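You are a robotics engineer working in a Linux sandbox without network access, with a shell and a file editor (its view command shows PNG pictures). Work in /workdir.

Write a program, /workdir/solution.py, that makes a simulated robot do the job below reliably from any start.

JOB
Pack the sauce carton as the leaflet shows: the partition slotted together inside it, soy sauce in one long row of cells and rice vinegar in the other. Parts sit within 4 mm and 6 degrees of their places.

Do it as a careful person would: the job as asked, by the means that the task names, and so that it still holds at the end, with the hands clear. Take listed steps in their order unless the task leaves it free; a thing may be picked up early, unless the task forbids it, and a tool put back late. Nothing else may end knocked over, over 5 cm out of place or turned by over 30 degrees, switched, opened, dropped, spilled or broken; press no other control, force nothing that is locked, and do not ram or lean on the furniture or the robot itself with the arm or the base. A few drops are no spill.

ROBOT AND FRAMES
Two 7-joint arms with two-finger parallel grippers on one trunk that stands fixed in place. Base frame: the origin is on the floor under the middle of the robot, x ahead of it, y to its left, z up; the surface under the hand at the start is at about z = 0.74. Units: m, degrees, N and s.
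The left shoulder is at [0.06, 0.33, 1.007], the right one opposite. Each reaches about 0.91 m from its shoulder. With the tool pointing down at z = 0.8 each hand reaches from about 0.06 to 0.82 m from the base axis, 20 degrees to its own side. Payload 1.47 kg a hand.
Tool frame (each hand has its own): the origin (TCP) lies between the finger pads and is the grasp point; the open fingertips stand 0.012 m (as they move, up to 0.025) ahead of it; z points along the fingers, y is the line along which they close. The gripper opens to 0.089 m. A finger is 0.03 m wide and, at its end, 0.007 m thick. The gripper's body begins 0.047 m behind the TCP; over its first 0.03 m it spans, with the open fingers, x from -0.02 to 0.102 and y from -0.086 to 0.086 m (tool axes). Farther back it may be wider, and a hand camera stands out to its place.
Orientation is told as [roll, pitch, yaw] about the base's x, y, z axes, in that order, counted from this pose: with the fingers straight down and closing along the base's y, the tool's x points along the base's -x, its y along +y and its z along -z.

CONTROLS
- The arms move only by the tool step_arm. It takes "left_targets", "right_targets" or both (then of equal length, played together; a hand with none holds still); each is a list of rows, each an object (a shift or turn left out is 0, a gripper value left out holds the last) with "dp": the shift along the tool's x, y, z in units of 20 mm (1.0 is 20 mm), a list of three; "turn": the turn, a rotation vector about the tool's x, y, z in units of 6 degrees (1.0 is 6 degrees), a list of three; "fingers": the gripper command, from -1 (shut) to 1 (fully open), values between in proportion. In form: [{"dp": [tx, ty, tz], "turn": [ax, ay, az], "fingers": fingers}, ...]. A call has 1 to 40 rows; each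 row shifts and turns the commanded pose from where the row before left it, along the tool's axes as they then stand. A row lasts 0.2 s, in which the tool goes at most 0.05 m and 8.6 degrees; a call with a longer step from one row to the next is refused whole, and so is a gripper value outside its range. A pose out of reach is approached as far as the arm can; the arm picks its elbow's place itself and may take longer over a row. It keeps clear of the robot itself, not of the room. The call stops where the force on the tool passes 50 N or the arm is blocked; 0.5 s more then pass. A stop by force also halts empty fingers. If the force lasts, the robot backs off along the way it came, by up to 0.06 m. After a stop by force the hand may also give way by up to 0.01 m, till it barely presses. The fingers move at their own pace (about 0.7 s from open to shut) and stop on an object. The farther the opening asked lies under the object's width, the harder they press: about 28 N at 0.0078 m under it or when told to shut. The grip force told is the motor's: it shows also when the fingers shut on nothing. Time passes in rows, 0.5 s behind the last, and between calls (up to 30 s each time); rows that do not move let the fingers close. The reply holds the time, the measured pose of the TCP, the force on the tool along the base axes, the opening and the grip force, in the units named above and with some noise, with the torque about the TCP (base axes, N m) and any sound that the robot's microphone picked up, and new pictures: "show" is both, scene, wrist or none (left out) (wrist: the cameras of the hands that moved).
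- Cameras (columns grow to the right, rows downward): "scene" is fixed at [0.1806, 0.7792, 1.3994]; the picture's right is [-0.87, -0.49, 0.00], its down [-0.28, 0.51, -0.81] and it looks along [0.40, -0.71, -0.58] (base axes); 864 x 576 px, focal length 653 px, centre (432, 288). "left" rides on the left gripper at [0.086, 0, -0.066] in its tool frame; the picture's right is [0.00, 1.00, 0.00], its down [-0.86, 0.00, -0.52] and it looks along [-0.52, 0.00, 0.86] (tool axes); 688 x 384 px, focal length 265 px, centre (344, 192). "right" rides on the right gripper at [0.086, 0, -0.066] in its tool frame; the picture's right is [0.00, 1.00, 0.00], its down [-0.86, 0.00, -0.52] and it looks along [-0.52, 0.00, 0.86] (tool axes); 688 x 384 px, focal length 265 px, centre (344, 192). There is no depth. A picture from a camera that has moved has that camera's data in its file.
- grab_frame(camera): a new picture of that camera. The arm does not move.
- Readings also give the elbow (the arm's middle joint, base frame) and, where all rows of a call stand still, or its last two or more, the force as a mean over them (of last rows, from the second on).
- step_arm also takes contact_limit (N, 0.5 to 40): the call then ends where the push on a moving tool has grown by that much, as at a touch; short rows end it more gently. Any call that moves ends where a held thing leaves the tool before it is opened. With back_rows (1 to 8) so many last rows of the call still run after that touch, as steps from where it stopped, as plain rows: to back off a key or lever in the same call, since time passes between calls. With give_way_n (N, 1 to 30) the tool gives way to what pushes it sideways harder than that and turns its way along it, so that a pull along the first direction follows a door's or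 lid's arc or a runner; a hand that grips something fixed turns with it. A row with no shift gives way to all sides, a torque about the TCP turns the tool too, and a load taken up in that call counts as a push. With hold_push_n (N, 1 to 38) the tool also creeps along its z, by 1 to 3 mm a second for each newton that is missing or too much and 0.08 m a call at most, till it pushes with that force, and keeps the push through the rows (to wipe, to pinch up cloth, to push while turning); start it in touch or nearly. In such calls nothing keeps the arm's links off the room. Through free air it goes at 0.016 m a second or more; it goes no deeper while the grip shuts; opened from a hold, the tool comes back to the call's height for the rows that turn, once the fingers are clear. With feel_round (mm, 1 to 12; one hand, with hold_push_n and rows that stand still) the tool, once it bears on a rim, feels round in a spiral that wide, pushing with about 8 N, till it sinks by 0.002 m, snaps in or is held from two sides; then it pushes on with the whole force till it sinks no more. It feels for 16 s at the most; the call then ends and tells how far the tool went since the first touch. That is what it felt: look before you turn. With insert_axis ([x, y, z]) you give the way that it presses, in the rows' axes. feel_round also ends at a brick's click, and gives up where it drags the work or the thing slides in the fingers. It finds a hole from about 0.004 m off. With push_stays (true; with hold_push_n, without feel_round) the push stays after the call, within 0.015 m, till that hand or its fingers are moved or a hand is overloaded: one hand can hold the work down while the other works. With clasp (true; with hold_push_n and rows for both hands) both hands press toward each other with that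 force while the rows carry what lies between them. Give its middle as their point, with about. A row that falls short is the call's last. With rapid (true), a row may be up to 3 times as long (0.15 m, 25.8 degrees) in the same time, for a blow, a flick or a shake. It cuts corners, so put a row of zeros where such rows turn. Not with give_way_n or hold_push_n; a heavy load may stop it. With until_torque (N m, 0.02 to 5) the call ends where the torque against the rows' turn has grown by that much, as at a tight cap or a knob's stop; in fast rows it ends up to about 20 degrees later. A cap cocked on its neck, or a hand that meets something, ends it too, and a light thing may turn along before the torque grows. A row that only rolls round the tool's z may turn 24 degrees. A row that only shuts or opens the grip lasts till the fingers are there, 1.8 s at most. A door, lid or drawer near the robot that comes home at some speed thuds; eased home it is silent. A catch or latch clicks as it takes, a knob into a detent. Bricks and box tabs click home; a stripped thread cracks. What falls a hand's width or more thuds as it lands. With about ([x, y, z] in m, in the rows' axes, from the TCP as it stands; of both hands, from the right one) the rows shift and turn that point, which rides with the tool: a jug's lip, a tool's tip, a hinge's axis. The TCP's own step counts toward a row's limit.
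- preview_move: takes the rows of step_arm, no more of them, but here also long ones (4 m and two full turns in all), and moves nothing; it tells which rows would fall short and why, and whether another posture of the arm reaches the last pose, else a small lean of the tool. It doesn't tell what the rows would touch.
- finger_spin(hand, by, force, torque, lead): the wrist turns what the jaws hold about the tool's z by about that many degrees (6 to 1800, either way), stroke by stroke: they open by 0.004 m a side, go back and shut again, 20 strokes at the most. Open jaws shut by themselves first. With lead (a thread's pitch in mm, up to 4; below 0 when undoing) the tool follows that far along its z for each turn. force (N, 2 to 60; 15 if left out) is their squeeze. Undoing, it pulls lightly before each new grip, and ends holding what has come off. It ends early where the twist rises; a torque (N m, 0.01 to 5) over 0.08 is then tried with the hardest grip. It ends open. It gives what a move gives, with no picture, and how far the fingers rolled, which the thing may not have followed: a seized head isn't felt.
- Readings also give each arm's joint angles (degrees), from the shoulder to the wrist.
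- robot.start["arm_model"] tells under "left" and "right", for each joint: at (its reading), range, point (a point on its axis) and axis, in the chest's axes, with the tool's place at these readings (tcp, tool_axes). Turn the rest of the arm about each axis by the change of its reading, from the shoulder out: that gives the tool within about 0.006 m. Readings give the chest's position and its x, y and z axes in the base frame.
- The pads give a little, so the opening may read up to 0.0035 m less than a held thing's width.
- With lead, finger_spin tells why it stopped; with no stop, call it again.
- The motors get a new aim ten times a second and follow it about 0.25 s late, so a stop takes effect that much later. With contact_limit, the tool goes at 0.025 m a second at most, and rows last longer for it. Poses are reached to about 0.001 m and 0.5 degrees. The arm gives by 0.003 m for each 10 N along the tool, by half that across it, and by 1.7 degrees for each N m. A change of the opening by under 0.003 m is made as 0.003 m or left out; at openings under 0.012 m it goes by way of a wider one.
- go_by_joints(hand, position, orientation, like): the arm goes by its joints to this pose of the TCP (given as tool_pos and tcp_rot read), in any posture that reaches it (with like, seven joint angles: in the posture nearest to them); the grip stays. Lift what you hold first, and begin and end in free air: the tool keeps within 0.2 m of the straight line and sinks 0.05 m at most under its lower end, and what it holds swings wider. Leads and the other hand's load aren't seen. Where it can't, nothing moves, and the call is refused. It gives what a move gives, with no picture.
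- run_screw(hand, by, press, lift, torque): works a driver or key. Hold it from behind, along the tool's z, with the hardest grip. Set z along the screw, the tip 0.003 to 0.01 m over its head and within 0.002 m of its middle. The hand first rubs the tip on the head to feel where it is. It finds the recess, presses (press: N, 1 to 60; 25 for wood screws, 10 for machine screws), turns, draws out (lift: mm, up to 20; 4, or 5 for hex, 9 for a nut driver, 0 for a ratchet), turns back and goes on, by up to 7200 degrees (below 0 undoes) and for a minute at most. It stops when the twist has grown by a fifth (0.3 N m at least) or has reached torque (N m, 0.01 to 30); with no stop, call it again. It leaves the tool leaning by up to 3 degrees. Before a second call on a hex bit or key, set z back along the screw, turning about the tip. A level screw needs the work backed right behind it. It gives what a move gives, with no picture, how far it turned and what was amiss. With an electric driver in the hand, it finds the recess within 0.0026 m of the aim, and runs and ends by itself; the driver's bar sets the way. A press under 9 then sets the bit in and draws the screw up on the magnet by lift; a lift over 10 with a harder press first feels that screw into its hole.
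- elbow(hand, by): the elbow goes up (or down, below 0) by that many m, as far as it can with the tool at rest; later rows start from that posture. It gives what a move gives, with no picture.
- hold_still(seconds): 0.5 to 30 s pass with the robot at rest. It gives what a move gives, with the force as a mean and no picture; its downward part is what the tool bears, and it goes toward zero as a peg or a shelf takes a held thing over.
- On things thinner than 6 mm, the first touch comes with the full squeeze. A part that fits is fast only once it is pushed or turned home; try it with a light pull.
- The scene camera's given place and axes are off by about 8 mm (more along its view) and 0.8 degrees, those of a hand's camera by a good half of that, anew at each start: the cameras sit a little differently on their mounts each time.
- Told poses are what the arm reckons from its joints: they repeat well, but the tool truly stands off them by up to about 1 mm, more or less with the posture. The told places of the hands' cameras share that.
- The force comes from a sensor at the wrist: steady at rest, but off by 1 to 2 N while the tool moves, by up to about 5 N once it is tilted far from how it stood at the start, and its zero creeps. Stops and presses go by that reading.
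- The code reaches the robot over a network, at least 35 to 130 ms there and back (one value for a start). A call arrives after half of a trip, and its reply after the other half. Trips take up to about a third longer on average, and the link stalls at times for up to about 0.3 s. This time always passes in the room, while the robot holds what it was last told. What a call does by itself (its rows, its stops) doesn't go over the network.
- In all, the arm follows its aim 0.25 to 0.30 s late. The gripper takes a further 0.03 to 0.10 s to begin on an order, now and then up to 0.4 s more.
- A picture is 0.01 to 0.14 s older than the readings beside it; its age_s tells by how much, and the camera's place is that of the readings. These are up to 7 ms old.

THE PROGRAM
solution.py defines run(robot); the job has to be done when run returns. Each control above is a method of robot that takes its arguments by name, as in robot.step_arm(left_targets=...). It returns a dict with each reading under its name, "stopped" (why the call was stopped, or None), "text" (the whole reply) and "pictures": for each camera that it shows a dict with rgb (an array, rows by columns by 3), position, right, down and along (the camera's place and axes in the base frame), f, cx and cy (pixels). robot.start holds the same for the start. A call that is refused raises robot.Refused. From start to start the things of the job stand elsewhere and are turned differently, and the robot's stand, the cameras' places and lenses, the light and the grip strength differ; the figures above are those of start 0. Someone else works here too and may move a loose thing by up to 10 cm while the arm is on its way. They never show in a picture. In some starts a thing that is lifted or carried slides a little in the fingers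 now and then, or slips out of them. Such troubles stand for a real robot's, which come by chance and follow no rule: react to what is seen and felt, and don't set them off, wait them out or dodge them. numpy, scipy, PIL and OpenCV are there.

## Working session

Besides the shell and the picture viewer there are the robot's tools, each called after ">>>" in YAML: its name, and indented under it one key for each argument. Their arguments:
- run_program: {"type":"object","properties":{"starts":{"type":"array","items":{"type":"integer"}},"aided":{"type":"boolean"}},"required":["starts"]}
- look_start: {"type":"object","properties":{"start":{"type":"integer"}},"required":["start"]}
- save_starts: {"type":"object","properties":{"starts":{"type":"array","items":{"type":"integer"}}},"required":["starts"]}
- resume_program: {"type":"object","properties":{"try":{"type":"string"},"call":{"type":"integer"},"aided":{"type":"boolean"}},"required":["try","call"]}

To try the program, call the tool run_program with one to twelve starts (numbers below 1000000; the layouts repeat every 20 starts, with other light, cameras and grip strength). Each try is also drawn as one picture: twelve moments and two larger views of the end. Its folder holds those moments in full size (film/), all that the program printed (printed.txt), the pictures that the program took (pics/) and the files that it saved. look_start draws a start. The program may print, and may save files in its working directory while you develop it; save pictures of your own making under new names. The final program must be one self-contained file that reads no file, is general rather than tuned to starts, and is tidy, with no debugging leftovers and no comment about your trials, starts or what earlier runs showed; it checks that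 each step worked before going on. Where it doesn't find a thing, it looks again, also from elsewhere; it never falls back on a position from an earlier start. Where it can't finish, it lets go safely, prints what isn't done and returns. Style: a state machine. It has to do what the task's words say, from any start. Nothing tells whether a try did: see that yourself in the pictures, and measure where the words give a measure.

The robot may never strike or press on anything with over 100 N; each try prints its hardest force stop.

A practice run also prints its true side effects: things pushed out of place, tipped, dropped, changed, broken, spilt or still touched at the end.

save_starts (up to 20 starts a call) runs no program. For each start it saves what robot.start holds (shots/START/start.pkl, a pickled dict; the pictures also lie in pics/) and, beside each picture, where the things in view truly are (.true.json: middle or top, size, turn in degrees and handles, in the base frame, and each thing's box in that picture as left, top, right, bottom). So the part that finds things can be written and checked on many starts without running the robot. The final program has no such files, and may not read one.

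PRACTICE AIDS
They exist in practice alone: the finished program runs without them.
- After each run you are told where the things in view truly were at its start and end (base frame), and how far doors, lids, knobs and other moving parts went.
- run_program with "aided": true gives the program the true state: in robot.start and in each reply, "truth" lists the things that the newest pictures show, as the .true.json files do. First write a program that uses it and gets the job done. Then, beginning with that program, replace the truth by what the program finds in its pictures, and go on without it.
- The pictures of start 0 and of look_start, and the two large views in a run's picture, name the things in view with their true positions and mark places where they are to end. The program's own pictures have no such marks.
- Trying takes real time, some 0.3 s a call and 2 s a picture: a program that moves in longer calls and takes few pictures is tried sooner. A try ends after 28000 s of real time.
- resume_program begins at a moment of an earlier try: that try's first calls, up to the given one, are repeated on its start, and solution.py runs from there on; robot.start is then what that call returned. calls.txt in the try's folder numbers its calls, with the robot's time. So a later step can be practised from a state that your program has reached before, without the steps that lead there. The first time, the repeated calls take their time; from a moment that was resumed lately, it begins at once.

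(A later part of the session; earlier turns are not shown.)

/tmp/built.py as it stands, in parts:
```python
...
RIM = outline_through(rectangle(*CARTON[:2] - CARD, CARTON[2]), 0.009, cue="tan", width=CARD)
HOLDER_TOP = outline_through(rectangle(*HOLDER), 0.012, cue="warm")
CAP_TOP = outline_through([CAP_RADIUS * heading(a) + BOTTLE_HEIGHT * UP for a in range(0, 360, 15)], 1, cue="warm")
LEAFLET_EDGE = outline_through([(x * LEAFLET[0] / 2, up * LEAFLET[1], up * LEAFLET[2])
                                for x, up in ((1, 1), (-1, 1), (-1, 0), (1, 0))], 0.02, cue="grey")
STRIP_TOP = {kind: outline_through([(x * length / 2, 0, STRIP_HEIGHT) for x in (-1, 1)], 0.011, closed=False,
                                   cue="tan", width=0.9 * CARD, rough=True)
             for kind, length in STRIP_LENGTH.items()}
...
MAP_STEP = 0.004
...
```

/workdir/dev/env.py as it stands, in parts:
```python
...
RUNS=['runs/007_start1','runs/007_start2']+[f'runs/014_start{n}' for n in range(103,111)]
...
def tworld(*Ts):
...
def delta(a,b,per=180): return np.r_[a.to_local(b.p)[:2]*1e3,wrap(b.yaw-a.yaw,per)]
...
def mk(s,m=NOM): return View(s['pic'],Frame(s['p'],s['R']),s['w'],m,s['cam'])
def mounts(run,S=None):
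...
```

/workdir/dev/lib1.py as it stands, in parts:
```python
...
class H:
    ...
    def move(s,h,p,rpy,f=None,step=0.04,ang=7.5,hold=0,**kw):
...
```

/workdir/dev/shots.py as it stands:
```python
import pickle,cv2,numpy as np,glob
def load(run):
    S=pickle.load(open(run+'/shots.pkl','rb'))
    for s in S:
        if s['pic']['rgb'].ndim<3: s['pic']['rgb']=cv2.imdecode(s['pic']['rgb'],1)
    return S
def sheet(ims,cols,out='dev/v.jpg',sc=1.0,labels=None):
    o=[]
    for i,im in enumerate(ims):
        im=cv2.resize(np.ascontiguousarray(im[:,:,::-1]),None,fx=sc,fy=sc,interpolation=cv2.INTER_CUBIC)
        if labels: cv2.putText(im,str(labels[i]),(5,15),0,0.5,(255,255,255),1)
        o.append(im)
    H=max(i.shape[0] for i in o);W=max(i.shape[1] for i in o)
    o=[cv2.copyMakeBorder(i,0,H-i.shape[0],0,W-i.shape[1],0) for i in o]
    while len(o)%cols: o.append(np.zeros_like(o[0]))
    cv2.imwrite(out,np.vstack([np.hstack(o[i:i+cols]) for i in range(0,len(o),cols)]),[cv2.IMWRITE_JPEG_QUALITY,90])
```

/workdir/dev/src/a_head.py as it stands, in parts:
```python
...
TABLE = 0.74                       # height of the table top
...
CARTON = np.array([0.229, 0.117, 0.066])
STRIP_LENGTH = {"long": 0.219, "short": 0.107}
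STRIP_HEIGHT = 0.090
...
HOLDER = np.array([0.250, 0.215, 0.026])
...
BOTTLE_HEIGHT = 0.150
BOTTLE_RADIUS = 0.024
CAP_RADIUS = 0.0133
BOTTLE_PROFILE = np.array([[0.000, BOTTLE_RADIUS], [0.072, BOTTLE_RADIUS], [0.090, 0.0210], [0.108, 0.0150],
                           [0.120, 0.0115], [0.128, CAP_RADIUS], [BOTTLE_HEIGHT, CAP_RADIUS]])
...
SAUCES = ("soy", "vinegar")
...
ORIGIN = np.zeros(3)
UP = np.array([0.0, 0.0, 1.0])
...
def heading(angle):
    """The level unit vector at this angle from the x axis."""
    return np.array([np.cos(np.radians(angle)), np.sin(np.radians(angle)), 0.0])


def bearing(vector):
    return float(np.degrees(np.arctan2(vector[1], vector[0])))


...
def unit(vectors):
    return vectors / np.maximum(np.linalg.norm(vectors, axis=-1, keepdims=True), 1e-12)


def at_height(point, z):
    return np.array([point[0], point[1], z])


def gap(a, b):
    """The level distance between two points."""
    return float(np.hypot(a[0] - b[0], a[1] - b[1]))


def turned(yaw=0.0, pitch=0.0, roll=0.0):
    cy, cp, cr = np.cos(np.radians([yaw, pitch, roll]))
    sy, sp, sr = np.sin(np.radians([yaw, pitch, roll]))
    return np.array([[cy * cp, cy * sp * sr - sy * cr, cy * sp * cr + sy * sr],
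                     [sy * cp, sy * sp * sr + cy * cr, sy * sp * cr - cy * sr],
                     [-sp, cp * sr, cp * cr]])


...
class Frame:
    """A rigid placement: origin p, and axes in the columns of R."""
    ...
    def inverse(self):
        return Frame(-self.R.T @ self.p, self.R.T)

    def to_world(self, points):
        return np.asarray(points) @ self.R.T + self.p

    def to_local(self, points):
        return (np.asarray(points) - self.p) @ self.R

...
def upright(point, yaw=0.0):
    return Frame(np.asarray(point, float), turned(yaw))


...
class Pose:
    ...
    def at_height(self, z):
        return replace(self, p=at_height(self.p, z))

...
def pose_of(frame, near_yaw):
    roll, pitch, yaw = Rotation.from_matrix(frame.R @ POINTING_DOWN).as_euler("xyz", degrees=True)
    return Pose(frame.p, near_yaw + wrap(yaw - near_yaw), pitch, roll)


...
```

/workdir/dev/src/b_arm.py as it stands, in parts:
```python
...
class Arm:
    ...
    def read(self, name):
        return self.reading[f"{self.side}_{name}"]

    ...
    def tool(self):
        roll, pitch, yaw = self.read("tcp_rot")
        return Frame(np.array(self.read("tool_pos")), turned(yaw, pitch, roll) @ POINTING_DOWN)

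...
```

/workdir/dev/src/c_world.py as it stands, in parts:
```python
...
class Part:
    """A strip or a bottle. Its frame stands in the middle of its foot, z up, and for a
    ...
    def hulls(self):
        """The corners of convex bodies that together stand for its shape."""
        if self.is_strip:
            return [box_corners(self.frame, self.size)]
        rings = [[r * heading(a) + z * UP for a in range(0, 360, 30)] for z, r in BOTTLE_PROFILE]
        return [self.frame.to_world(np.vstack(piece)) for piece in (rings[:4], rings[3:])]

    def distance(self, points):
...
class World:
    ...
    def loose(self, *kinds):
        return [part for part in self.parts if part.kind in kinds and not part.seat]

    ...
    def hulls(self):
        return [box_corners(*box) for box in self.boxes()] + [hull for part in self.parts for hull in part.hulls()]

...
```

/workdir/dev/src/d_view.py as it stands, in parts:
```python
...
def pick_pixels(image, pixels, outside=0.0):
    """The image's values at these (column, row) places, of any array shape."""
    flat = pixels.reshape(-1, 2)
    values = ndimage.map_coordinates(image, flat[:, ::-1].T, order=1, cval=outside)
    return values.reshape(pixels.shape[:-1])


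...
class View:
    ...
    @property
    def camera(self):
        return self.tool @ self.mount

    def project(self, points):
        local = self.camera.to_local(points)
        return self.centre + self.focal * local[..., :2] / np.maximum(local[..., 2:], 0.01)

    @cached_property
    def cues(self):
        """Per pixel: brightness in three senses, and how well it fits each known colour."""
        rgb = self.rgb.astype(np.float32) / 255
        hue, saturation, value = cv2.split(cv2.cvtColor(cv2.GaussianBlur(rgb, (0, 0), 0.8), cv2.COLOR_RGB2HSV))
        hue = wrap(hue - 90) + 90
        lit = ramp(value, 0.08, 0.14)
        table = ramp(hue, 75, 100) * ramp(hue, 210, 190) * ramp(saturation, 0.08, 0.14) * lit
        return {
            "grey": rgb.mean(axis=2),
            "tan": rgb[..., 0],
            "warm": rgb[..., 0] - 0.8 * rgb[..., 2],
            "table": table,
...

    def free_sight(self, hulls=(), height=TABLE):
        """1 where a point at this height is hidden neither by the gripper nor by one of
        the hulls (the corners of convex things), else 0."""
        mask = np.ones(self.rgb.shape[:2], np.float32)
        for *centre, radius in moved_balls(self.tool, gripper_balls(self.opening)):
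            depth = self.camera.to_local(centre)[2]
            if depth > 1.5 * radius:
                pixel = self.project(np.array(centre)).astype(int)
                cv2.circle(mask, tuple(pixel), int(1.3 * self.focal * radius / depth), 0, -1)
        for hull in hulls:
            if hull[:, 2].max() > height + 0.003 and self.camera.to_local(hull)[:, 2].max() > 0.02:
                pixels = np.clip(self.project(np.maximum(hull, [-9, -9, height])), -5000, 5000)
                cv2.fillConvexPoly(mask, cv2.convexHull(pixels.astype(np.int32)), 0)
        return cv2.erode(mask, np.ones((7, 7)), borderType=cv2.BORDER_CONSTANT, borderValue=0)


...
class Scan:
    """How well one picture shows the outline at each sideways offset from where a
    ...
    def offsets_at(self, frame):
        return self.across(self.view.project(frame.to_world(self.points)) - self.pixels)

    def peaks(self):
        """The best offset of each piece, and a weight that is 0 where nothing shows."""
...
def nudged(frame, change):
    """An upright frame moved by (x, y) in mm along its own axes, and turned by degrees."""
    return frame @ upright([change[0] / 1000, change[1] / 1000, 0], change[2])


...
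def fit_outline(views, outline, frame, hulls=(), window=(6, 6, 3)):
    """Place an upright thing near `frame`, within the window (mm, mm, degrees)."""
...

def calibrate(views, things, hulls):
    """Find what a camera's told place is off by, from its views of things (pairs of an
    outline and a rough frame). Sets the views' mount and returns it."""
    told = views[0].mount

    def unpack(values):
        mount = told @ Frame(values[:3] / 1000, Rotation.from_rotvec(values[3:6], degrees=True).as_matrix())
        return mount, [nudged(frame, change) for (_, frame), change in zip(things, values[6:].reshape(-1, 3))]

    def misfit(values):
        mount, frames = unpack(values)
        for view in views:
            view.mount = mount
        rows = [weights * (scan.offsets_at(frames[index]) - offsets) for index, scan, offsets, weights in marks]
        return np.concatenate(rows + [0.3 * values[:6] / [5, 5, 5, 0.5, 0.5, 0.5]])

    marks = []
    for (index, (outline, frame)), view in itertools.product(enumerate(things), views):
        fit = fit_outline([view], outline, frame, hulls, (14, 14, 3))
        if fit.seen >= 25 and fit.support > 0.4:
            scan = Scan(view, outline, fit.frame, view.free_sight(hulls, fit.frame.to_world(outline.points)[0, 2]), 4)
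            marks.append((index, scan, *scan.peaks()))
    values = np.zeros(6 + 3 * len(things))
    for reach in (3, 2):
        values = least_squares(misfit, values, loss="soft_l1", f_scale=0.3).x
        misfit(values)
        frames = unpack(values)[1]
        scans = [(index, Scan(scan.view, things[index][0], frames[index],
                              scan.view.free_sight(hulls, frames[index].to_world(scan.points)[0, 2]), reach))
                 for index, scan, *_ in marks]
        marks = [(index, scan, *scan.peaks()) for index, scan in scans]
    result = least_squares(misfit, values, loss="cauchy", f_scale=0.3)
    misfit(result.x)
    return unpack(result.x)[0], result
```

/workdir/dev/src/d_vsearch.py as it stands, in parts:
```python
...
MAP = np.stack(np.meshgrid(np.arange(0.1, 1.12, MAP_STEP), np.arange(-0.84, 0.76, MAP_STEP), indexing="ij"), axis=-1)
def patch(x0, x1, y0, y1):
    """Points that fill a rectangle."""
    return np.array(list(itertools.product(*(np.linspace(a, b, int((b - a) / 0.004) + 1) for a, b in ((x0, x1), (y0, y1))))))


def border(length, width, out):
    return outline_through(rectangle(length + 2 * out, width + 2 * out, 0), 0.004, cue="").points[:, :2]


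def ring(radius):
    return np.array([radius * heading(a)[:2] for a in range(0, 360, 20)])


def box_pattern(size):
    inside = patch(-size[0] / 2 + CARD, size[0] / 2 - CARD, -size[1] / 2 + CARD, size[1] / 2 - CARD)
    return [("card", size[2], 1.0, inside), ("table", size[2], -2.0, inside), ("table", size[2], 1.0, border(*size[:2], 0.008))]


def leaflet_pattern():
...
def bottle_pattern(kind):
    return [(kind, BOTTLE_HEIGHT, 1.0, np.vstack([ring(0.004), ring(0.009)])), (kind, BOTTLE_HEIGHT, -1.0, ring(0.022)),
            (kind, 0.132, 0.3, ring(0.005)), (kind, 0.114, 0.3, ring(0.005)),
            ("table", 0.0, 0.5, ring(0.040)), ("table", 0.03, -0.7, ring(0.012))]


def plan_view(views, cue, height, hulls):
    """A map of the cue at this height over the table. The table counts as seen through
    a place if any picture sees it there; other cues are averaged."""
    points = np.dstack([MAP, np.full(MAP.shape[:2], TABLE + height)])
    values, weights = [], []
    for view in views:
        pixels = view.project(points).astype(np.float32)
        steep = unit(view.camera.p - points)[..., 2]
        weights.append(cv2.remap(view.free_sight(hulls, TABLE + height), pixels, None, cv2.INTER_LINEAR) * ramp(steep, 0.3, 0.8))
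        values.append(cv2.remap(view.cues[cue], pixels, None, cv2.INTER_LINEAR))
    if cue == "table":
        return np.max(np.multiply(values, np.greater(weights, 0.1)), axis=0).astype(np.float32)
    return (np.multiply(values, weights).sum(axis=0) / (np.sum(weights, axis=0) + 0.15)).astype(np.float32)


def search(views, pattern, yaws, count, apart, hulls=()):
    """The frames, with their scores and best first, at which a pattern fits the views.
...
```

```bash
cd /workdir; python3 - <<'E'
def sub(path, old, new, count=1):
    s=open(path).read(); assert old in s, (path, old); open(path,'w').write(s.replace(old,new,count))
S='dev/src/d_vsearch.py'
sub(S,'''def plan_view(''','''def lying_pattern(kind):
    cap, body = patch(0.112, 0.148, -0.007, 0.007), patch(0.006, 0.095, -0.016, 0.016)
    around = np.vstack([border(0.150, 2 * BOTTLE_RADIUS, 0.012) + [0.075, 0], patch(0.120, 0.148, 0.022, 0.022),
                        patch(0.120, 0.148, -0.022, -0.022)])
    return [(kind, 0.030, 1.0, cap), (kind, 0.030, -0.7, around), (kind, 0.040, 0.4, patch(0.012, 0.060, -0.012, 0.012)),
            ("table", BOTTLE_RADIUS, -1.5, body), ("table", BOTTLE_RADIUS, 0.7, around)]


def plan_view(''')
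s=open(S).read().rstrip('\n')+'''


def clearest_fit(views, outline, frame, hulls, window):
    """The fit to the one picture that bears out the most of the outline."""
    return max((fit_outline([view], outline, frame, hulls, window) for view in views),
               key=lambda fit: fit.seen * fit.support ** 2)


def find_box(views, size, outline, contents=()):
    """The carton or the holder, or None. The hulls of its contents are in its own frame."""
    for frame, _ in search(views, box_pattern(size), range(0, 180, 4), 4, 0.08):
        for flipped in (frame, frame @ upright(ORIGIN, 180)):
            fit = clearest_fit(views, outline, flipped, [flipped.to_world(hull) for hull in contents], (14, 14, 5))
            if fit.support > 0.65 and fit.seen > 0.35 * len(outline.points):
                return fit.frame
    return None


def find_leaflet(views):
    frame, score = search(views, leaflet_pattern(), range(-180, 0, 4), 1, 0.1)[0]
    if score < 2.5:
        return None
    fit = fit_outline(views, LEAFLET_EDGE, frame, window=(12, 12, 4))
    return fit.frame if fit.support > 0.3 else frame


def colour_at(views, cue, points, hulls):
    """How much of this colour the points show, in the pictures that have them in sight."""
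    shares = [pick_pixels(view.cues[cue], view.project(points)).mean() for view in views
              if pick_pixels(view.free_sight(hulls, points[:, 2].min()), view.project(points)).mean() > 0.6]
    return float(np.median(shares)) if shares else None


def sight(views, part, hulls, window):
    """The frame of a standing part, if the pictures show it within `window` mm of where
    it is thought to be; else None. A strip's shift along itself is left as it is."""
    if part.is_strip:
        fit = fit_outline(views, STRIP_TOP[part.kind], part.frame, hulls, (0, window, window))
        return fit.frame if fit.support > 0.6 and fit.seen >= 4 else None
    fit = fit_outline(views, CAP_TOP, part.frame, hulls, (window, window, 0))
    top = fit.frame.to_world([[*point, BOTTLE_HEIGHT] for point in ring(0.006)])
    return fit.frame if fit.support > 0.45 and fit.seen >= 8 and (colour_at(views, part.kind, top, hulls) or 0) > 0.5 else None


def find_standing(views, kind, hulls):
    found = [Part(kind, frame) for frame, score in search(views, bottle_pattern(kind), [0], 6, 0.04) if score > 1.25]
    frames = [sight(views, part, hulls, 6) for part in found]
    return [Part(kind, frame) for frame in frames if frame]


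def find_lying(views, kind, hulls, count):
    return [Part(kind, Frame(frame.p + BOTTLE_RADIUS * UP, turned(frame.yaw, 90)))
            for frame, score in search(views, lying_pattern(kind), range(0, 360, 6), count, 0.05, hulls) if score > 1.1]


def find_bare_table(views):
    """Points of the table that are bare, and not near its edge."""
    bare = cv2.erode(plan_view(views, "table", 0.0, ()), np.ones((23, 23))) > 0.3
    return [at_height(point, TABLE) for point in MAP[::8, ::8][bare[::8, ::8]]]


'''
open(S,'w').write(s)
E
cat > /tmp/t.py <<'E'
exec(open('dev/env.py').read())
for run in RUNS:
    S=load(run); M=mounts(run,S); W=tworld(*[s['truth'] for s in S[:15] if s['tag'] in('survey','carton','holder')])
    V0=[mk(s) for s in S if s['tag']=='survey']; t=time.time()
    c=find_box(V0,CARTON,RIM); h=find_box(V0,HOLDER,HOLDER_TOP); l=find_leaflet(V0); t=time.time()-t
    V=[mk(s,M[s['cam']]) for s in S if s['tag']=='survey']; l2=find_leaflet(V)
    f=lambda a,b,p=180: None if b is None else np.round(delta(a,b,p)).astype(int)
    print(run[-3:],round(t,1),f(W.carton,c),f(W.holder,h),f(W.leaflet,l,360),f(W.leaflet,l2,360),round(search(V0, leaflet_pattern(), range(-180, 0, 4), 1, 0.1)[0][1],2),end=' ')
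    VA=[mk(s,M[s['cam']]) for s in S if s['tag'] in('survey','carton','holder')]
    for VV in (V,VA):
      for k in SAUCES:
        b=find_standing(VV,k,replace(W,parts=[]).hulls()); print(len(b),round(max(min(gap(p.frame.p,q.frame.p) for q in W.loose(k)) for p in b)*1e3,1),end=' | ')
    print([round(float(search(V, lying_pattern(k), range(0, 360, 6), 1, 0.05, W.hulls())[0][1]),2) for k in SAUCES],len(find_bare_table(V)))
E
python3 /tmp/t.py
```

```text
rt1 3.4 [-13  -1   0] [-3  7  0] [0 6 0] [-1  1  1] 4.22 4 0.7 | 4 0.8 | 4 0.8 | 4 0.8 | [0.54, 1.05] 400
rt2 3.2 [3 6 0] [9 0 0] [ 7 -1  0] [0 1 0] 4.0 4 1.0 | 4 8.1 | 4 0.8 | 4 8.1 | [0.54, 1.36] 471
103 3.3 [2 2 0] [-6  0  0] [-7  2  0] [-1  2  0] 4.39 4 0.9 | 4 1.1 | 4 0.9 | 4 1.1 | [0.54, 1.31] 349
104 3.3 [  3 -10   1] [ 0 -2  0] [-1  1  0] [-1  3  0] 4.18 4 2.1 | 4 1.7 | 4 0.8 | 4 1.0 | [0.56, 1.14] 442
105 3.2 [ 1 -8  0] [4 2 0] [-1  7  0] [-4  2  0] 3.85 4 1.8 | 4 1.4 | 4 1.8 | 4 1.4 | [0.54, 1.2] 403
106 3.3 [-1 -7  1] [ 8 -5  0] [ 0 -6  0] [-3  3  0] 4.03 4 0.4 | 4 0.6 | 4 0.8 | 4 1.1 | [0.54, 1.37] 436
107 3.3 [ 0  3 -1] [-3  3  0] [1 2 0] [0 0 0] 4.45 4 1.1 | 4 1.2 | 4 1.1 | 4 1.2 | [0.54, 1.42] 449
108 3.1 [2 3 0] [-1 -4  0] [-7  7  0] [-1  4  0] 4.06 4 1.7 | 4 1.2 | 4 1.3 | 4 1.4 | [0.54, 1.31] 427
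109 3.2 [ 6 -3 -1] [-3 -1  0] [ 1 -6  0] [-1 -1  0] 4.32 4 1.5 | 4 3.7 | 4 1.3 | 4 3.7 | [0.6, 1.36] 482
110 3.1 [2 1 1] [6 0 0] [1 2 0] [ 0  1 -1] 4.57 4 0.6 | 4 0.9 | 4 0.6 | 4 0.9 | [0.55, 1.37] 406
```

```bash
cd /workdir; cat > /tmp/t.py <<'E'
exec(open('dev/env.py').read())
ims=[];lab=[]
for run in (RUNS[2],RUNS[9]):
    S=load(run); M=mounts(run,S)
    for i,s in enumerate(S):
        if s['tag']=='fallen':
            ims.append((np.clip((s['pic']['rgb']/255.)**0.7,0,1)*255).astype(np.uint8)); lab.append(f'{run[-3:]} {i}'); print(run,i,[(t['name'][:4],t['centre'],t['yaw'],t['tilt']) for t in s['truth'] if 'bottle' in t['name'] and t['tilt']>10])
sheet(ims,3,sc=0.7,labels=lab)
E
python3 /tmp/t.py
```

```text
runs/014_start103 78 [('rice', [0.445, -0.018, 0.764], 22.0, 90)]
runs/014_start103 79 [('rice', [0.445, -0.018, 0.764], 22.0, 90)]
runs/014_start103 80 [('rice', [0.445, -0.018, 0.764], 22.0, 90)]
runs/014_start110 51 [('soy ', [0.458, 0.077, 0.858], -9.0, 46), ('soy ', [0.503, -0.091, 0.764], 68.0, 90)]
runs/014_start110 52 [('soy ', [0.458, 0.077, 0.858], -9.0, 46), ('soy ', [0.503, -0.091, 0.764], 68.0, 90)]
runs/014_start110 53 [('soy ', [0.458, 0.077, 0.858], -9.0, 46), ('soy ', [0.503, -0.091, 0.764], 68.0, 90)]
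```

View /workdir/dev/v.jpg

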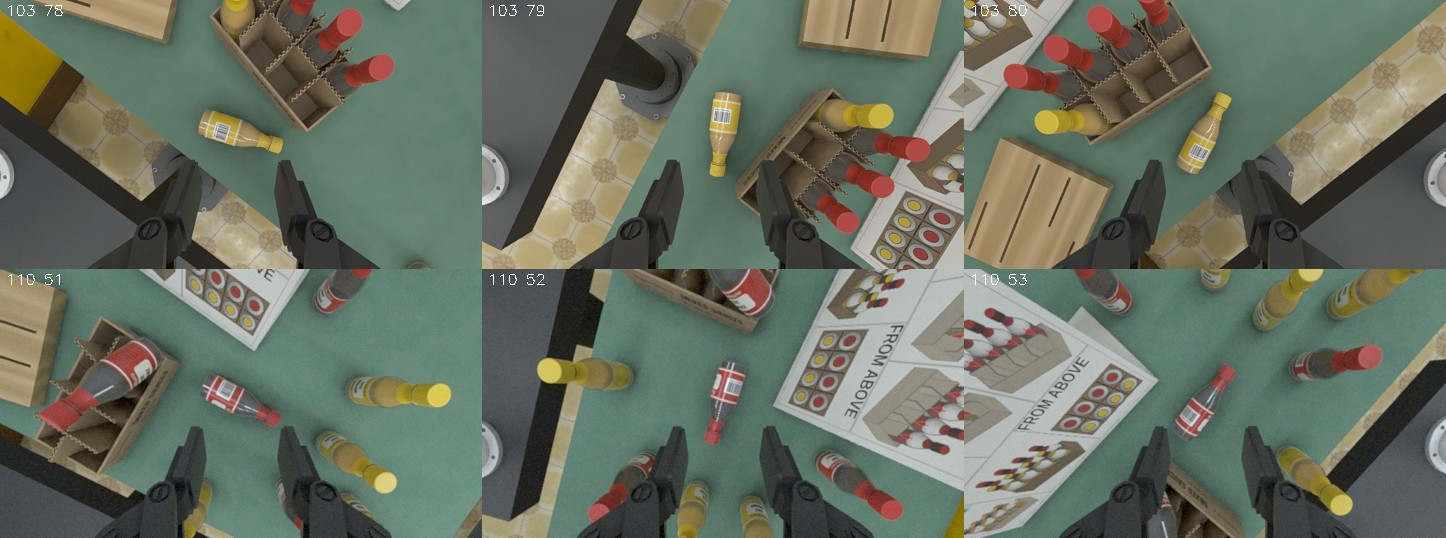

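```bash
cd /workdir; cat > /tmp/t.py <<'E'
exec(open('dev/env.py').read())
def layers(V,pat,f,hulls):
    out=[]
    for cue,h,w,pts in pat:
        m=plan_view(V,cue,h,hulls); P=f.to_world(np.c_[pts,np.zeros(len(pts))])[:,:2]; c=np.clip(np.rint((P-MAP[0,0])/MAP_STEP).astype(int),0,np.array(m.shape)-1); out.append(round(float(m[c[:,0],c[:,1]].mean()),2))
    return out
def lying_pattern(kind):
    cap, body = patch(0.112, 0.148, -0.007, 0.007), patch(0.006, 0.095, -0.016, 0.016)
    around = np.vstack([border(0.150, 2 * BOTTLE_RADIUS, 0.012) + [0.075, 0], patch(0.120, 0.148, 0.022, 0.022),
                        patch(0.120, 0.148, -0.022, -0.022)])
    return [(kind, 0.030, 1.0, cap), (kind, 0.030, -1.5, around), (kind, 0.040, 0.4, patch(0.012, 0.060, -0.012, 0.012)),
            ("table", BOTTLE_RADIUS, -1.5, body), ("table", BOTTLE_RADIUS, 1.0, around)]
for run,k,idx in ((RUNS[2],'vinegar',[78,79,80]),(RUNS[9],'soy',[51,52,53])):
    S=load(run); M=mounts(run,S)
    for I in [idx]+[[i] for i in idx]:
        V=[mk(S[i],M[S[i]['cam']]) for i in I]; W=tworld(*[[t for t in S[i]['truth'] if t['tilt']<10] for i in I])
        r=search(V,lying_pattern(k),range(0,360,6),2,0.05,W.hulls()); f,sc=r[0]
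        print(k,I,np.round(f.to_world([0.075,0,0])[:2],3),f.yaw,round(float(sc),2),round(float(r[1][1]),2),layers(V,lying_pattern(k),f,W.hulls()))
for run in RUNS[:8]:
    S=load(run); M=mounts(run,S); W=tworld(*[s['truth'] for s in S[:15] if s['tag'] in('survey','carton','holder')])
    V=[mk(s,M[s['cam']]) for s in S if s['tag']=='survey']; k='vinegar'
    f,sc=search(V,lying_pattern(k),range(0,360,6),1,0.05,W.hulls())[0]; print(np.round(f.p[:2],2),round(float(sc),2),layers(V,lying_pattern(k),f,W.hulls()))
E
python3 /tmp/t.py
```

```text
vinegar [78, 79, 80] [ 0.447 -0.019] -72.00000000000001 2.11 1.45 [0.94, 0.0, 0.42, 0.0, 1.0]
vinegar [78] [ 0.447 -0.019] -72.00000000000001 1.96 1.32 [0.86, 0.0, 0.39, 0.0, 0.95]
vinegar [79] [ 0.447 -0.019] -72.00000000000001 2.01 1.4 [0.86, 0.0, 0.38, 0.0, 1.0]
vinegar [80] [ 0.447 -0.019] -72.00000000000001 2.01 1.36 [0.86, 0.0, 0.37, 0.0, 1.0]
soy [51, 52, 53] [ 0.504 -0.091] -90.00000000000001 2.03 1.32 [0.95, 0.0, 0.37, 0.05, 1.0]
soy [51] [ 0.504 -0.091] -90.00000000000001 1.95 1.33 [0.87, 0.0, 0.31, 0.03, 1.0]
soy [52] [ 0.504 -0.091] -90.00000000000001 1.96 1.28 [0.87, 0.0, 0.35, 0.03, 1.0]
soy [53] [ 0.504 -0.091] -90.00000000000001 1.93 1.32 [0.87, 0.0, 0.36, 0.03, 0.96]
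[0.25 0.72] 1.03 [0.72, 0.45, 0.85, 0.0, 0.21]
[1.05 0.31] 1.32 [0.86, 0.2, 0.84, 0.0, 0.42]
[0.4  0.72] 1.2 [0.87, 0.57, 0.86, 0.0, 0.36]
[ 0.8 -0.7] 1.07 [0.82, 0.16, 0.37, 0.0, 0.34]
[ 0.85 -0.77] 1.18 [0.83, 0.1, 0.16, 0.0, 0.42]
[1.09 0.58] 1.4 [0.83, 0.42, 0.8, 0.0, 0.4]
[1.05 0.28] 1.41 [0.88, 0.16, 0.85, 0.0, 0.43]
[0.84 0.62] 1.28 [0.81, 0.19, 0.81, 0.0, 0.43]
```

```bash
cd /workdir; python3 - <<'E'
def sub(path, old, new, count=1):
    s=open(path).read(); assert old in s, (path, old); open(path,'w').write(s.replace(old,new,count))
S='dev/src/d_vsearch.py'
sub(S,'(kind, 0.030, -0.7, around)','(kind, 0.030, -1.5, around)'); sub(S,'("table", BOTTLE_RADIUS, 0.7, around)','("table", BOTTLE_RADIUS, 1.0, around)'); sub(S,'hulls) if score > 1.1]','hulls) if score > 1.6]')
E
grep -h "stand" runs/014_start*/log.txt | tr -s ' ' | tr '\n' ';'; echo; cat > /tmp/t.py <<'E'
exec(open('dev/env.py').read())
for run in RUNS[2:]:
    S=load(run); M=mounts(run,S); out=[]
    for s in S:
        if s['tag'] in('down long','free long','placed long'):
            v=mk(s,M[s['cam']]); W=tworld(s['truth'])
            if s['tag']=='down long': f0=upright(at_height(v.tool.p,0.744),pose_of(v.tool,0).yaw)
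            fit=fit_outline([v],STRIP_TOP['long'],f0,(),(0,9,0 if s['tag']!='placed long' else 3))
            out.append('%s %.1f/%d/%.1f'%(s['tag'][0],delta(f0,fit.frame)[1],fit.seen,fit.support))
    print(run[-3:],' '.join(out))
E
python3 /tmp/t.py
```

```text
 stand 0 [23]; stand 1 [-2, -2]; stand 0 [4, 4]; stand 0 [29]; stand 1 [27]; stand 2 [27]; stand 3 [-25]; stand 4 [-3, -2]; stand 0 [-1, -1]; stand 0 [26]; stand 1 [-3, -3]; stand 0 [7, 7]; stand 0 [24]; stand 1 [2, 2]; stand 0 [0, 0];
103 d -0.1/5/1.0 f 5.0/6/0.9 d -0.1/5/1.0 f -0.6/13/0.9 f -0.6/13/0.9 p -0.6/19/0.9
104 d -0.9/6/1.0 f 0.3/13/1.0 f 0.4/13/0.9 p 0.2/19/1.0
105 d 0.1/6/1.0 f 5.1/5/1.0 d 0.0/6/1.0 f 5.2/5/1.0 d 0.1/6/1.0 f 5.3/5/1.0 d 0.1/6/1.0 f -4.5/5/0.8 d 0.1/6/1.0 f -0.5/12/0.9 f -0.5/12/0.9 p -0.4/18/1.0
106 d -1.1/5/0.8 f 0.1/14/0.8 f 0.0/14/0.7 p 0.0/19/0.9
107 d 0.4/5/1.0 f 5.3/5/1.0 d 0.4/6/0.8 f -0.3/12/0.9 f -0.3/12/0.9 p -0.2/18/0.9
108 d -0.8/5/1.0 f 0.6/12/1.0 f 0.6/12/1.0 p 0.5/19/0.9
109 d -1.0/5/1.0 f 4.1/6/1.0 d -1.1/5/1.0 f -0.6/12/1.0 f -0.6/12/1.0 p -0.5/19/1.0
110 d -0.2/4/1.0 f -0.2/11/1.0 f -0.2/11/1.0 p -0.4/18/0.9
```

```bash
cd /workdir; cat > dev/src/e_grip.py <<'E'
# ----------------------------------------------------------------------------------
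# Following a part in the hand
# ----------------------------------------------------------------------------------
def surface_lines(part, toward):
    """Lines of points on a part, in its own frame, that a camera on the side `toward`
    sees: along a strip's top edge, or up a bottle and over its cap."""
    if part.is_strip:
        half = STRIP_LENGTH[part.kind] / 2
        return np.array([[[x, y, STRIP_HEIGHT] for x in np.arange(-half, half, 0.0007)] for y in (-0.001, 0, 0.001)])
    side = [(np.interp(z, *BOTTLE_PROFILE.T), z) for z in np.arange(0.002, BOTTLE_HEIGHT, 0.001)]
    top = [(r, BOTTLE_HEIGHT) for r in np.arange(CAP_RADIUS, -CAP_RADIUS - 0.002, -0.001)]
    return np.array([[r * heading(bearing(toward) + turn * np.sign(r)) + z * UP for r, z in side + top]
                     for turn in (-30, -15, 0, 15, 30)])


class Grip:
    """A part in a hand; `held` is its frame in the tool frame. A slide in the fingers
    shows against the picture that was taken when they shut."""

    def __init__(self, part, held, view):
        self.part, self.held, self.first = part, held, held
        self.slide = self.tilt = 0.0
        self.failures = 0
        lines = surface_lines(part, held.R[0])
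        self.lines = held.to_world(lines)
        pixels = view.project(view.tool.to_world(self.lines))
        inside = ((pixels > 4) & (pixels < np.array(view.rgb.shape[1::-1]) - 5)).all(axis=-1)
        way = unit(view.mount.p - self.lines)
        rays = self.lines[..., None, :] + np.arange(0.004, 0.13, 0.006)[:, None] * way[..., None, :]
        hidden = Part(part.kind, held).distance(rays.reshape(-1, 3)).reshape(rays.shape[:-1]).min(axis=-1) < 0.0005
        self.seen = inside & ~hidden
        self.looks = self.sample(view, self.lines[None])[0]

    def sample(self, view, placed):
        """The changes of colour along the lines, as a unit vector for each placing of them."""
        pixels = view.project(view.tool.to_world(placed)).astype(np.float32)
        values = cv2.remap(view.log_colour, pixels.reshape(len(pixels), -1, 2), None, cv2.INTER_LINEAR)
        values = values.reshape(*pixels.shape[:-1], 3)
        steps = np.tanh((values[:, :, 2:] - values[:, :, :-2]) / 0.3) * (self.seen[:, 2:] & self.seen[:, :-2])[..., None]
        return unit(steps.reshape(len(steps), -1))

    def follow(self, view):
        """Update `held` from a new picture. False if the part can't be made out in it."""
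        down = -self.first.R[:, 2]
        sideways = np.cross([0, 1, 0], down)
        if self.part.is_strip:
            ranges = np.arange(-3, 3.1, 0.5), np.arange(-3, 14.1, 0.5), np.arange(-3, 3.1, 0.5)
        else:
            ranges = [0.0], np.arange(-12, 30.1, 1.0), np.arange(-8, 8.1, 0.5)
        tried = np.array(list(itertools.product(*ranges)))
        for _ in range(2):
            moves = [Frame((shift * sideways + drop * down) / 1000, turned(pitch=tilt)) for shift, drop, tilt in tried]
            scores = self.sample(view, np.array([move.to_world(self.lines) for move in moves])) @ self.looks
            best = np.argmax(scores - 0.01 * np.abs(tried[:, [0, 2]]).sum(axis=1))
            found = tried[best]
            tried = found + np.array(list(itertools.product(*(np.linspace(-0.5, 0.5, 7) * (len(r) > 1) for r in ranges))))
        self.score = scores[best]
        if scores[best] < 0.45:
            return False
        self.held, self.slide, self.tilt = moves[best] @ self.first, found[1] / 1000, found[2]
        return True


E
python3 - <<'E'
def sub(path, old, new, count=1):
    s=open(path).read(); assert old in s, (path, old); open(path,'w').write(s.replace(old,new,count))
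D='/workdir/dev/src/d_view.py'
sub(D,'''    def free_sight(''','''    @cached_property
    def log_colour(self):
        return np.log(cv2.GaussianBlur(self.rgb.astype(np.float32), (0, 0), 1.0) + 12)

    def free_sight(''')
s=open(D).read(); i=s.index('def calibrate(')
s=s[:i]+'''def calibrate(views, things, hulls):
    """The true mount of a camera, from its views of things (pairs of an outline and a
    rough frame) in several poses; None if these don't show enough."""
    told = views[0].mount

    def unpack(values):
        mount = told @ Frame(values[:3] / 1000, Rotation.from_rotvec(values[3:6], degrees=True).as_matrix())
        for view in views:
            view.mount = mount
        return [nudged(frame, change) for (_, frame), change in zip(things, values[6:].reshape(-1, 3))]

    def mark(index, view, frame, reach):
        outline = things[index][0]
        scan = Scan(view, outline, frame, view.free_sight(hulls, TABLE + outline.points[0, 2]), reach)
        return index, scan, *scan.peaks()

    def misfit(values):
        frames = unpack(values)
        rows = [weights * (scan.offsets_at(frames[index]) - offsets) for index, scan, offsets, weights in marks]
        return np.concatenate(rows + [0.3 * values[:6] / [5, 5, 5, 0.5, 0.5, 0.5]])

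    fits = [(index, view, fit_outline([view], outline, frame, hulls, (16, 16, 3)))
            for (index, (outline, frame)), view in itertools.product(enumerate(things), views)]
    marks = [mark(index, view, fit.frame, 4) for index, view, fit in fits if fit.seen >= 25 and fit.support > 0.4]
    if sum(index == 0 for index, *_ in marks) < 3:
        return None
    values = np.zeros(6 + 3 * len(things))
    for reach in (3, 2):
        values = least_squares(misfit, values, loss="soft_l1", f_scale=0.3).x
        frames = unpack(values)
        marks = [mark(index, scan.view, frames[index], reach) for index, scan, *_ in marks]
    unpack(least_squares(misfit, values, loss="cauchy", f_scale=0.3).x)
    return views[0].mount


'''
open(D,'w').write(s)
E
cat > /tmp/t.py <<'E'
exec(open('dev/env.py').read())
for run in RUNS:
    S=load(run); M=mounts(run,S); out=[]
    for i,s in enumerate(S):
        tag=s['tag'].split()
        if tag[0]=='gripped':
            v=mk(s,M[s['cam']]); W=tworld(s['truth']); c=[p for p in W.parts if p.kind==tag[1]]
            if not c: g=None; continue
            part=min(c,key=lambda p:gap(p.frame.p,v.tool.p)); g=Grip(part,v.tool.inverse()@part.frame,v)
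            if gap(part.frame.p,v.tool.p)>0.01: g=None
        elif tag[0]=='hover' and g:
            v=mk(s,M[s['cam']]); t0=time.time(); ok=g.follow(v); dt=time.time()-t0
            out.append('%s%.2f(%.1f %.1f %.1f)'%(tag[1][:2],g.score,g.slide*1e3,g.tilt,g.first.to_local(g.held.p)@(g.first.R.T@np.cross([0,1,0],g.first.R[:,2]))*1e3))
    print(run[-3:],round(dt,2),' '.join(out))
E
python3 /tmp/t.py
```

```text
rt1 0.11 lo0.83(5.2 0.0 0.2) sh0.94(0.0 0.0 0.0) sh0.95(0.0 0.0 0.0) sh0.95(0.0 0.0 0.0) so0.84(-0.2 0.0 0.0) so0.84(-0.2 0.0 -0.0) vi0.88(0.3 0.0 -0.0) vi0.80(-0.2 0.0 0.0) vi0.80(-0.2 0.0 -0.0)
rt2 0.12 lo0.93(4.3 0.0 0.0) sh0.97(0.0 0.0 0.0) sh0.96(0.0 0.0 0.0) sh0.96(3.8 -0.2 0.2) so0.90(0.0 0.0 0.0) so0.77(-0.2 -0.3 0.8) so0.83(0.2 0.0 0.0) so0.76(14.7 0.3 -0.8) vi0.17(0.0 0.0 0.0) vi0.86(1.3 0.0 -0.0) vi0.71(0.0 -0.2 0.4)
103 0.12 lo0.97(0.0 0.0 0.0) sh0.93(4.3 0.2 -0.2) sh0.95(0.0 0.0 0.0) sh0.96(0.0 0.0 0.0) so0.75(0.0 -0.2 0.4) so0.82(0.0 -0.2 0.4) so0.92(-0.2 0.0 0.0) so0.89(0.0 0.0 0.0) vi0.80(0.0 0.0 0.0) vi0.91(0.0 0.0 0.0)
104 0.13 lo0.94(0.0 0.0 0.0) sh0.88(0.0 0.0 0.0) sh0.96(0.0 0.0 0.0) sh0.91(0.0 0.0 0.0) so0.70(0.0 0.0 0.0) so0.66(0.0 0.0 0.0) so0.84(-0.2 0.0 0.0) so0.76(0.0 0.0 0.0) vi0.64(-0.3 0.0 0.0) vi0.78(-0.2 0.0 -0.0) vi0.89(0.0 0.0 0.0) vi0.80(-0.3 0.2 -0.4)
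105 0.13 lo0.94(0.0 0.0 0.0) sh0.97(0.0 0.0 0.0) sh0.96(0.0 0.0 0.0) so0.77(-0.2 0.0 -0.0) so0.60(-11.0 0.0 -0.0) so0.63(0.2 -0.2 0.4) so0.83(0.2 0.0 0.0) vi0.87(0.2 0.0 -0.0) vi0.78(0.0 -0.2 0.4) vi0.83(0.0 0.0 0.0) vi0.75(0.2 0.0 0.0)
106 0.13 lo0.97(0.0 0.0 0.0) sh0.98(0.0 0.0 0.0) sh0.96(0.0 0.0 0.0) sh0.97(0.0 0.0 0.0) so0.86(0.0 0.0 0.0) so0.77(0.2 0.0 -0.0) so0.84(0.0 0.0 0.0) so0.83(0.0 0.0 0.0) vi0.91(0.0 0.0 0.0) vi0.79(0.0 0.0 0.0) vi0.89(0.0 0.0 0.0) vi0.77(0.0 0.0 0.0)
107 0.11 lo0.95(0.0 0.0 0.0) sh0.97(0.0 0.0 0.0) sh0.97(0.0 0.0 0.0) sh0.97(0.0 0.0 0.0) so0.84(0.0 0.0 0.0) so0.77(0.0 0.0 0.0) so0.64(0.2 0.0 -0.0) so0.62(0.0 0.0 0.0) vi0.92(0.0 0.0 0.0) vi0.89(0.0 -0.2 0.4) vi0.80(0.0 0.0 0.0) vi0.80(0.0 0.0 0.0)
108 0.12 lo0.98(0.0 -0.2 0.2) sh0.97(0.0 0.0 0.0) sh0.96(0.0 0.0 0.0) sh0.99(0.0 0.0 0.0) so0.69(-0.2 0.0 -0.0) so0.67(-0.2 0.0 -0.0) so0.66(0.2 0.0 -0.0) so0.86(0.2 0.0 -0.0) vi0.72(0.0 0.0 0.0) vi0.72(0.3 0.0 -0.0) vi0.81(0.0 0.0 0.0) vi0.84(0.0 0.0 0.0)
109 0.11 lo0.94(0.0 0.0 0.0) sh0.93(0.0 0.0 0.0) sh0.91(0.0 0.0 0.0) so0.67(0.0 0.0 0.0) so0.76(0.0 0.0 0.0) so0.75(0.0 0.0 0.0) so0.81(0.0 0.0 0.0) vi0.78(0.0 0.0 0.0) vi0.84(0.0 0.0 0.0) vi0.81(0.0 0.0 0.0) vi0.71(0.0 0.0 0.0)
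110 0.12 lo0.97(0.0 0.0 0.0) sh0.98(0.0 0.0 0.0) sh0.95(0.0 0.0 0.0) sh0.93(0.0 0.0 0.0) so0.83(-0.2 0.0 -0.0) so0.55(-0.2 0.0 0.0) vi0.30(0.0 0.0 0.0) vi0.46(-0.2 -0.2 0.4) vi0.82(0.0 0.0 0.0) vi0.84(0.0 0.0 0.0)
```

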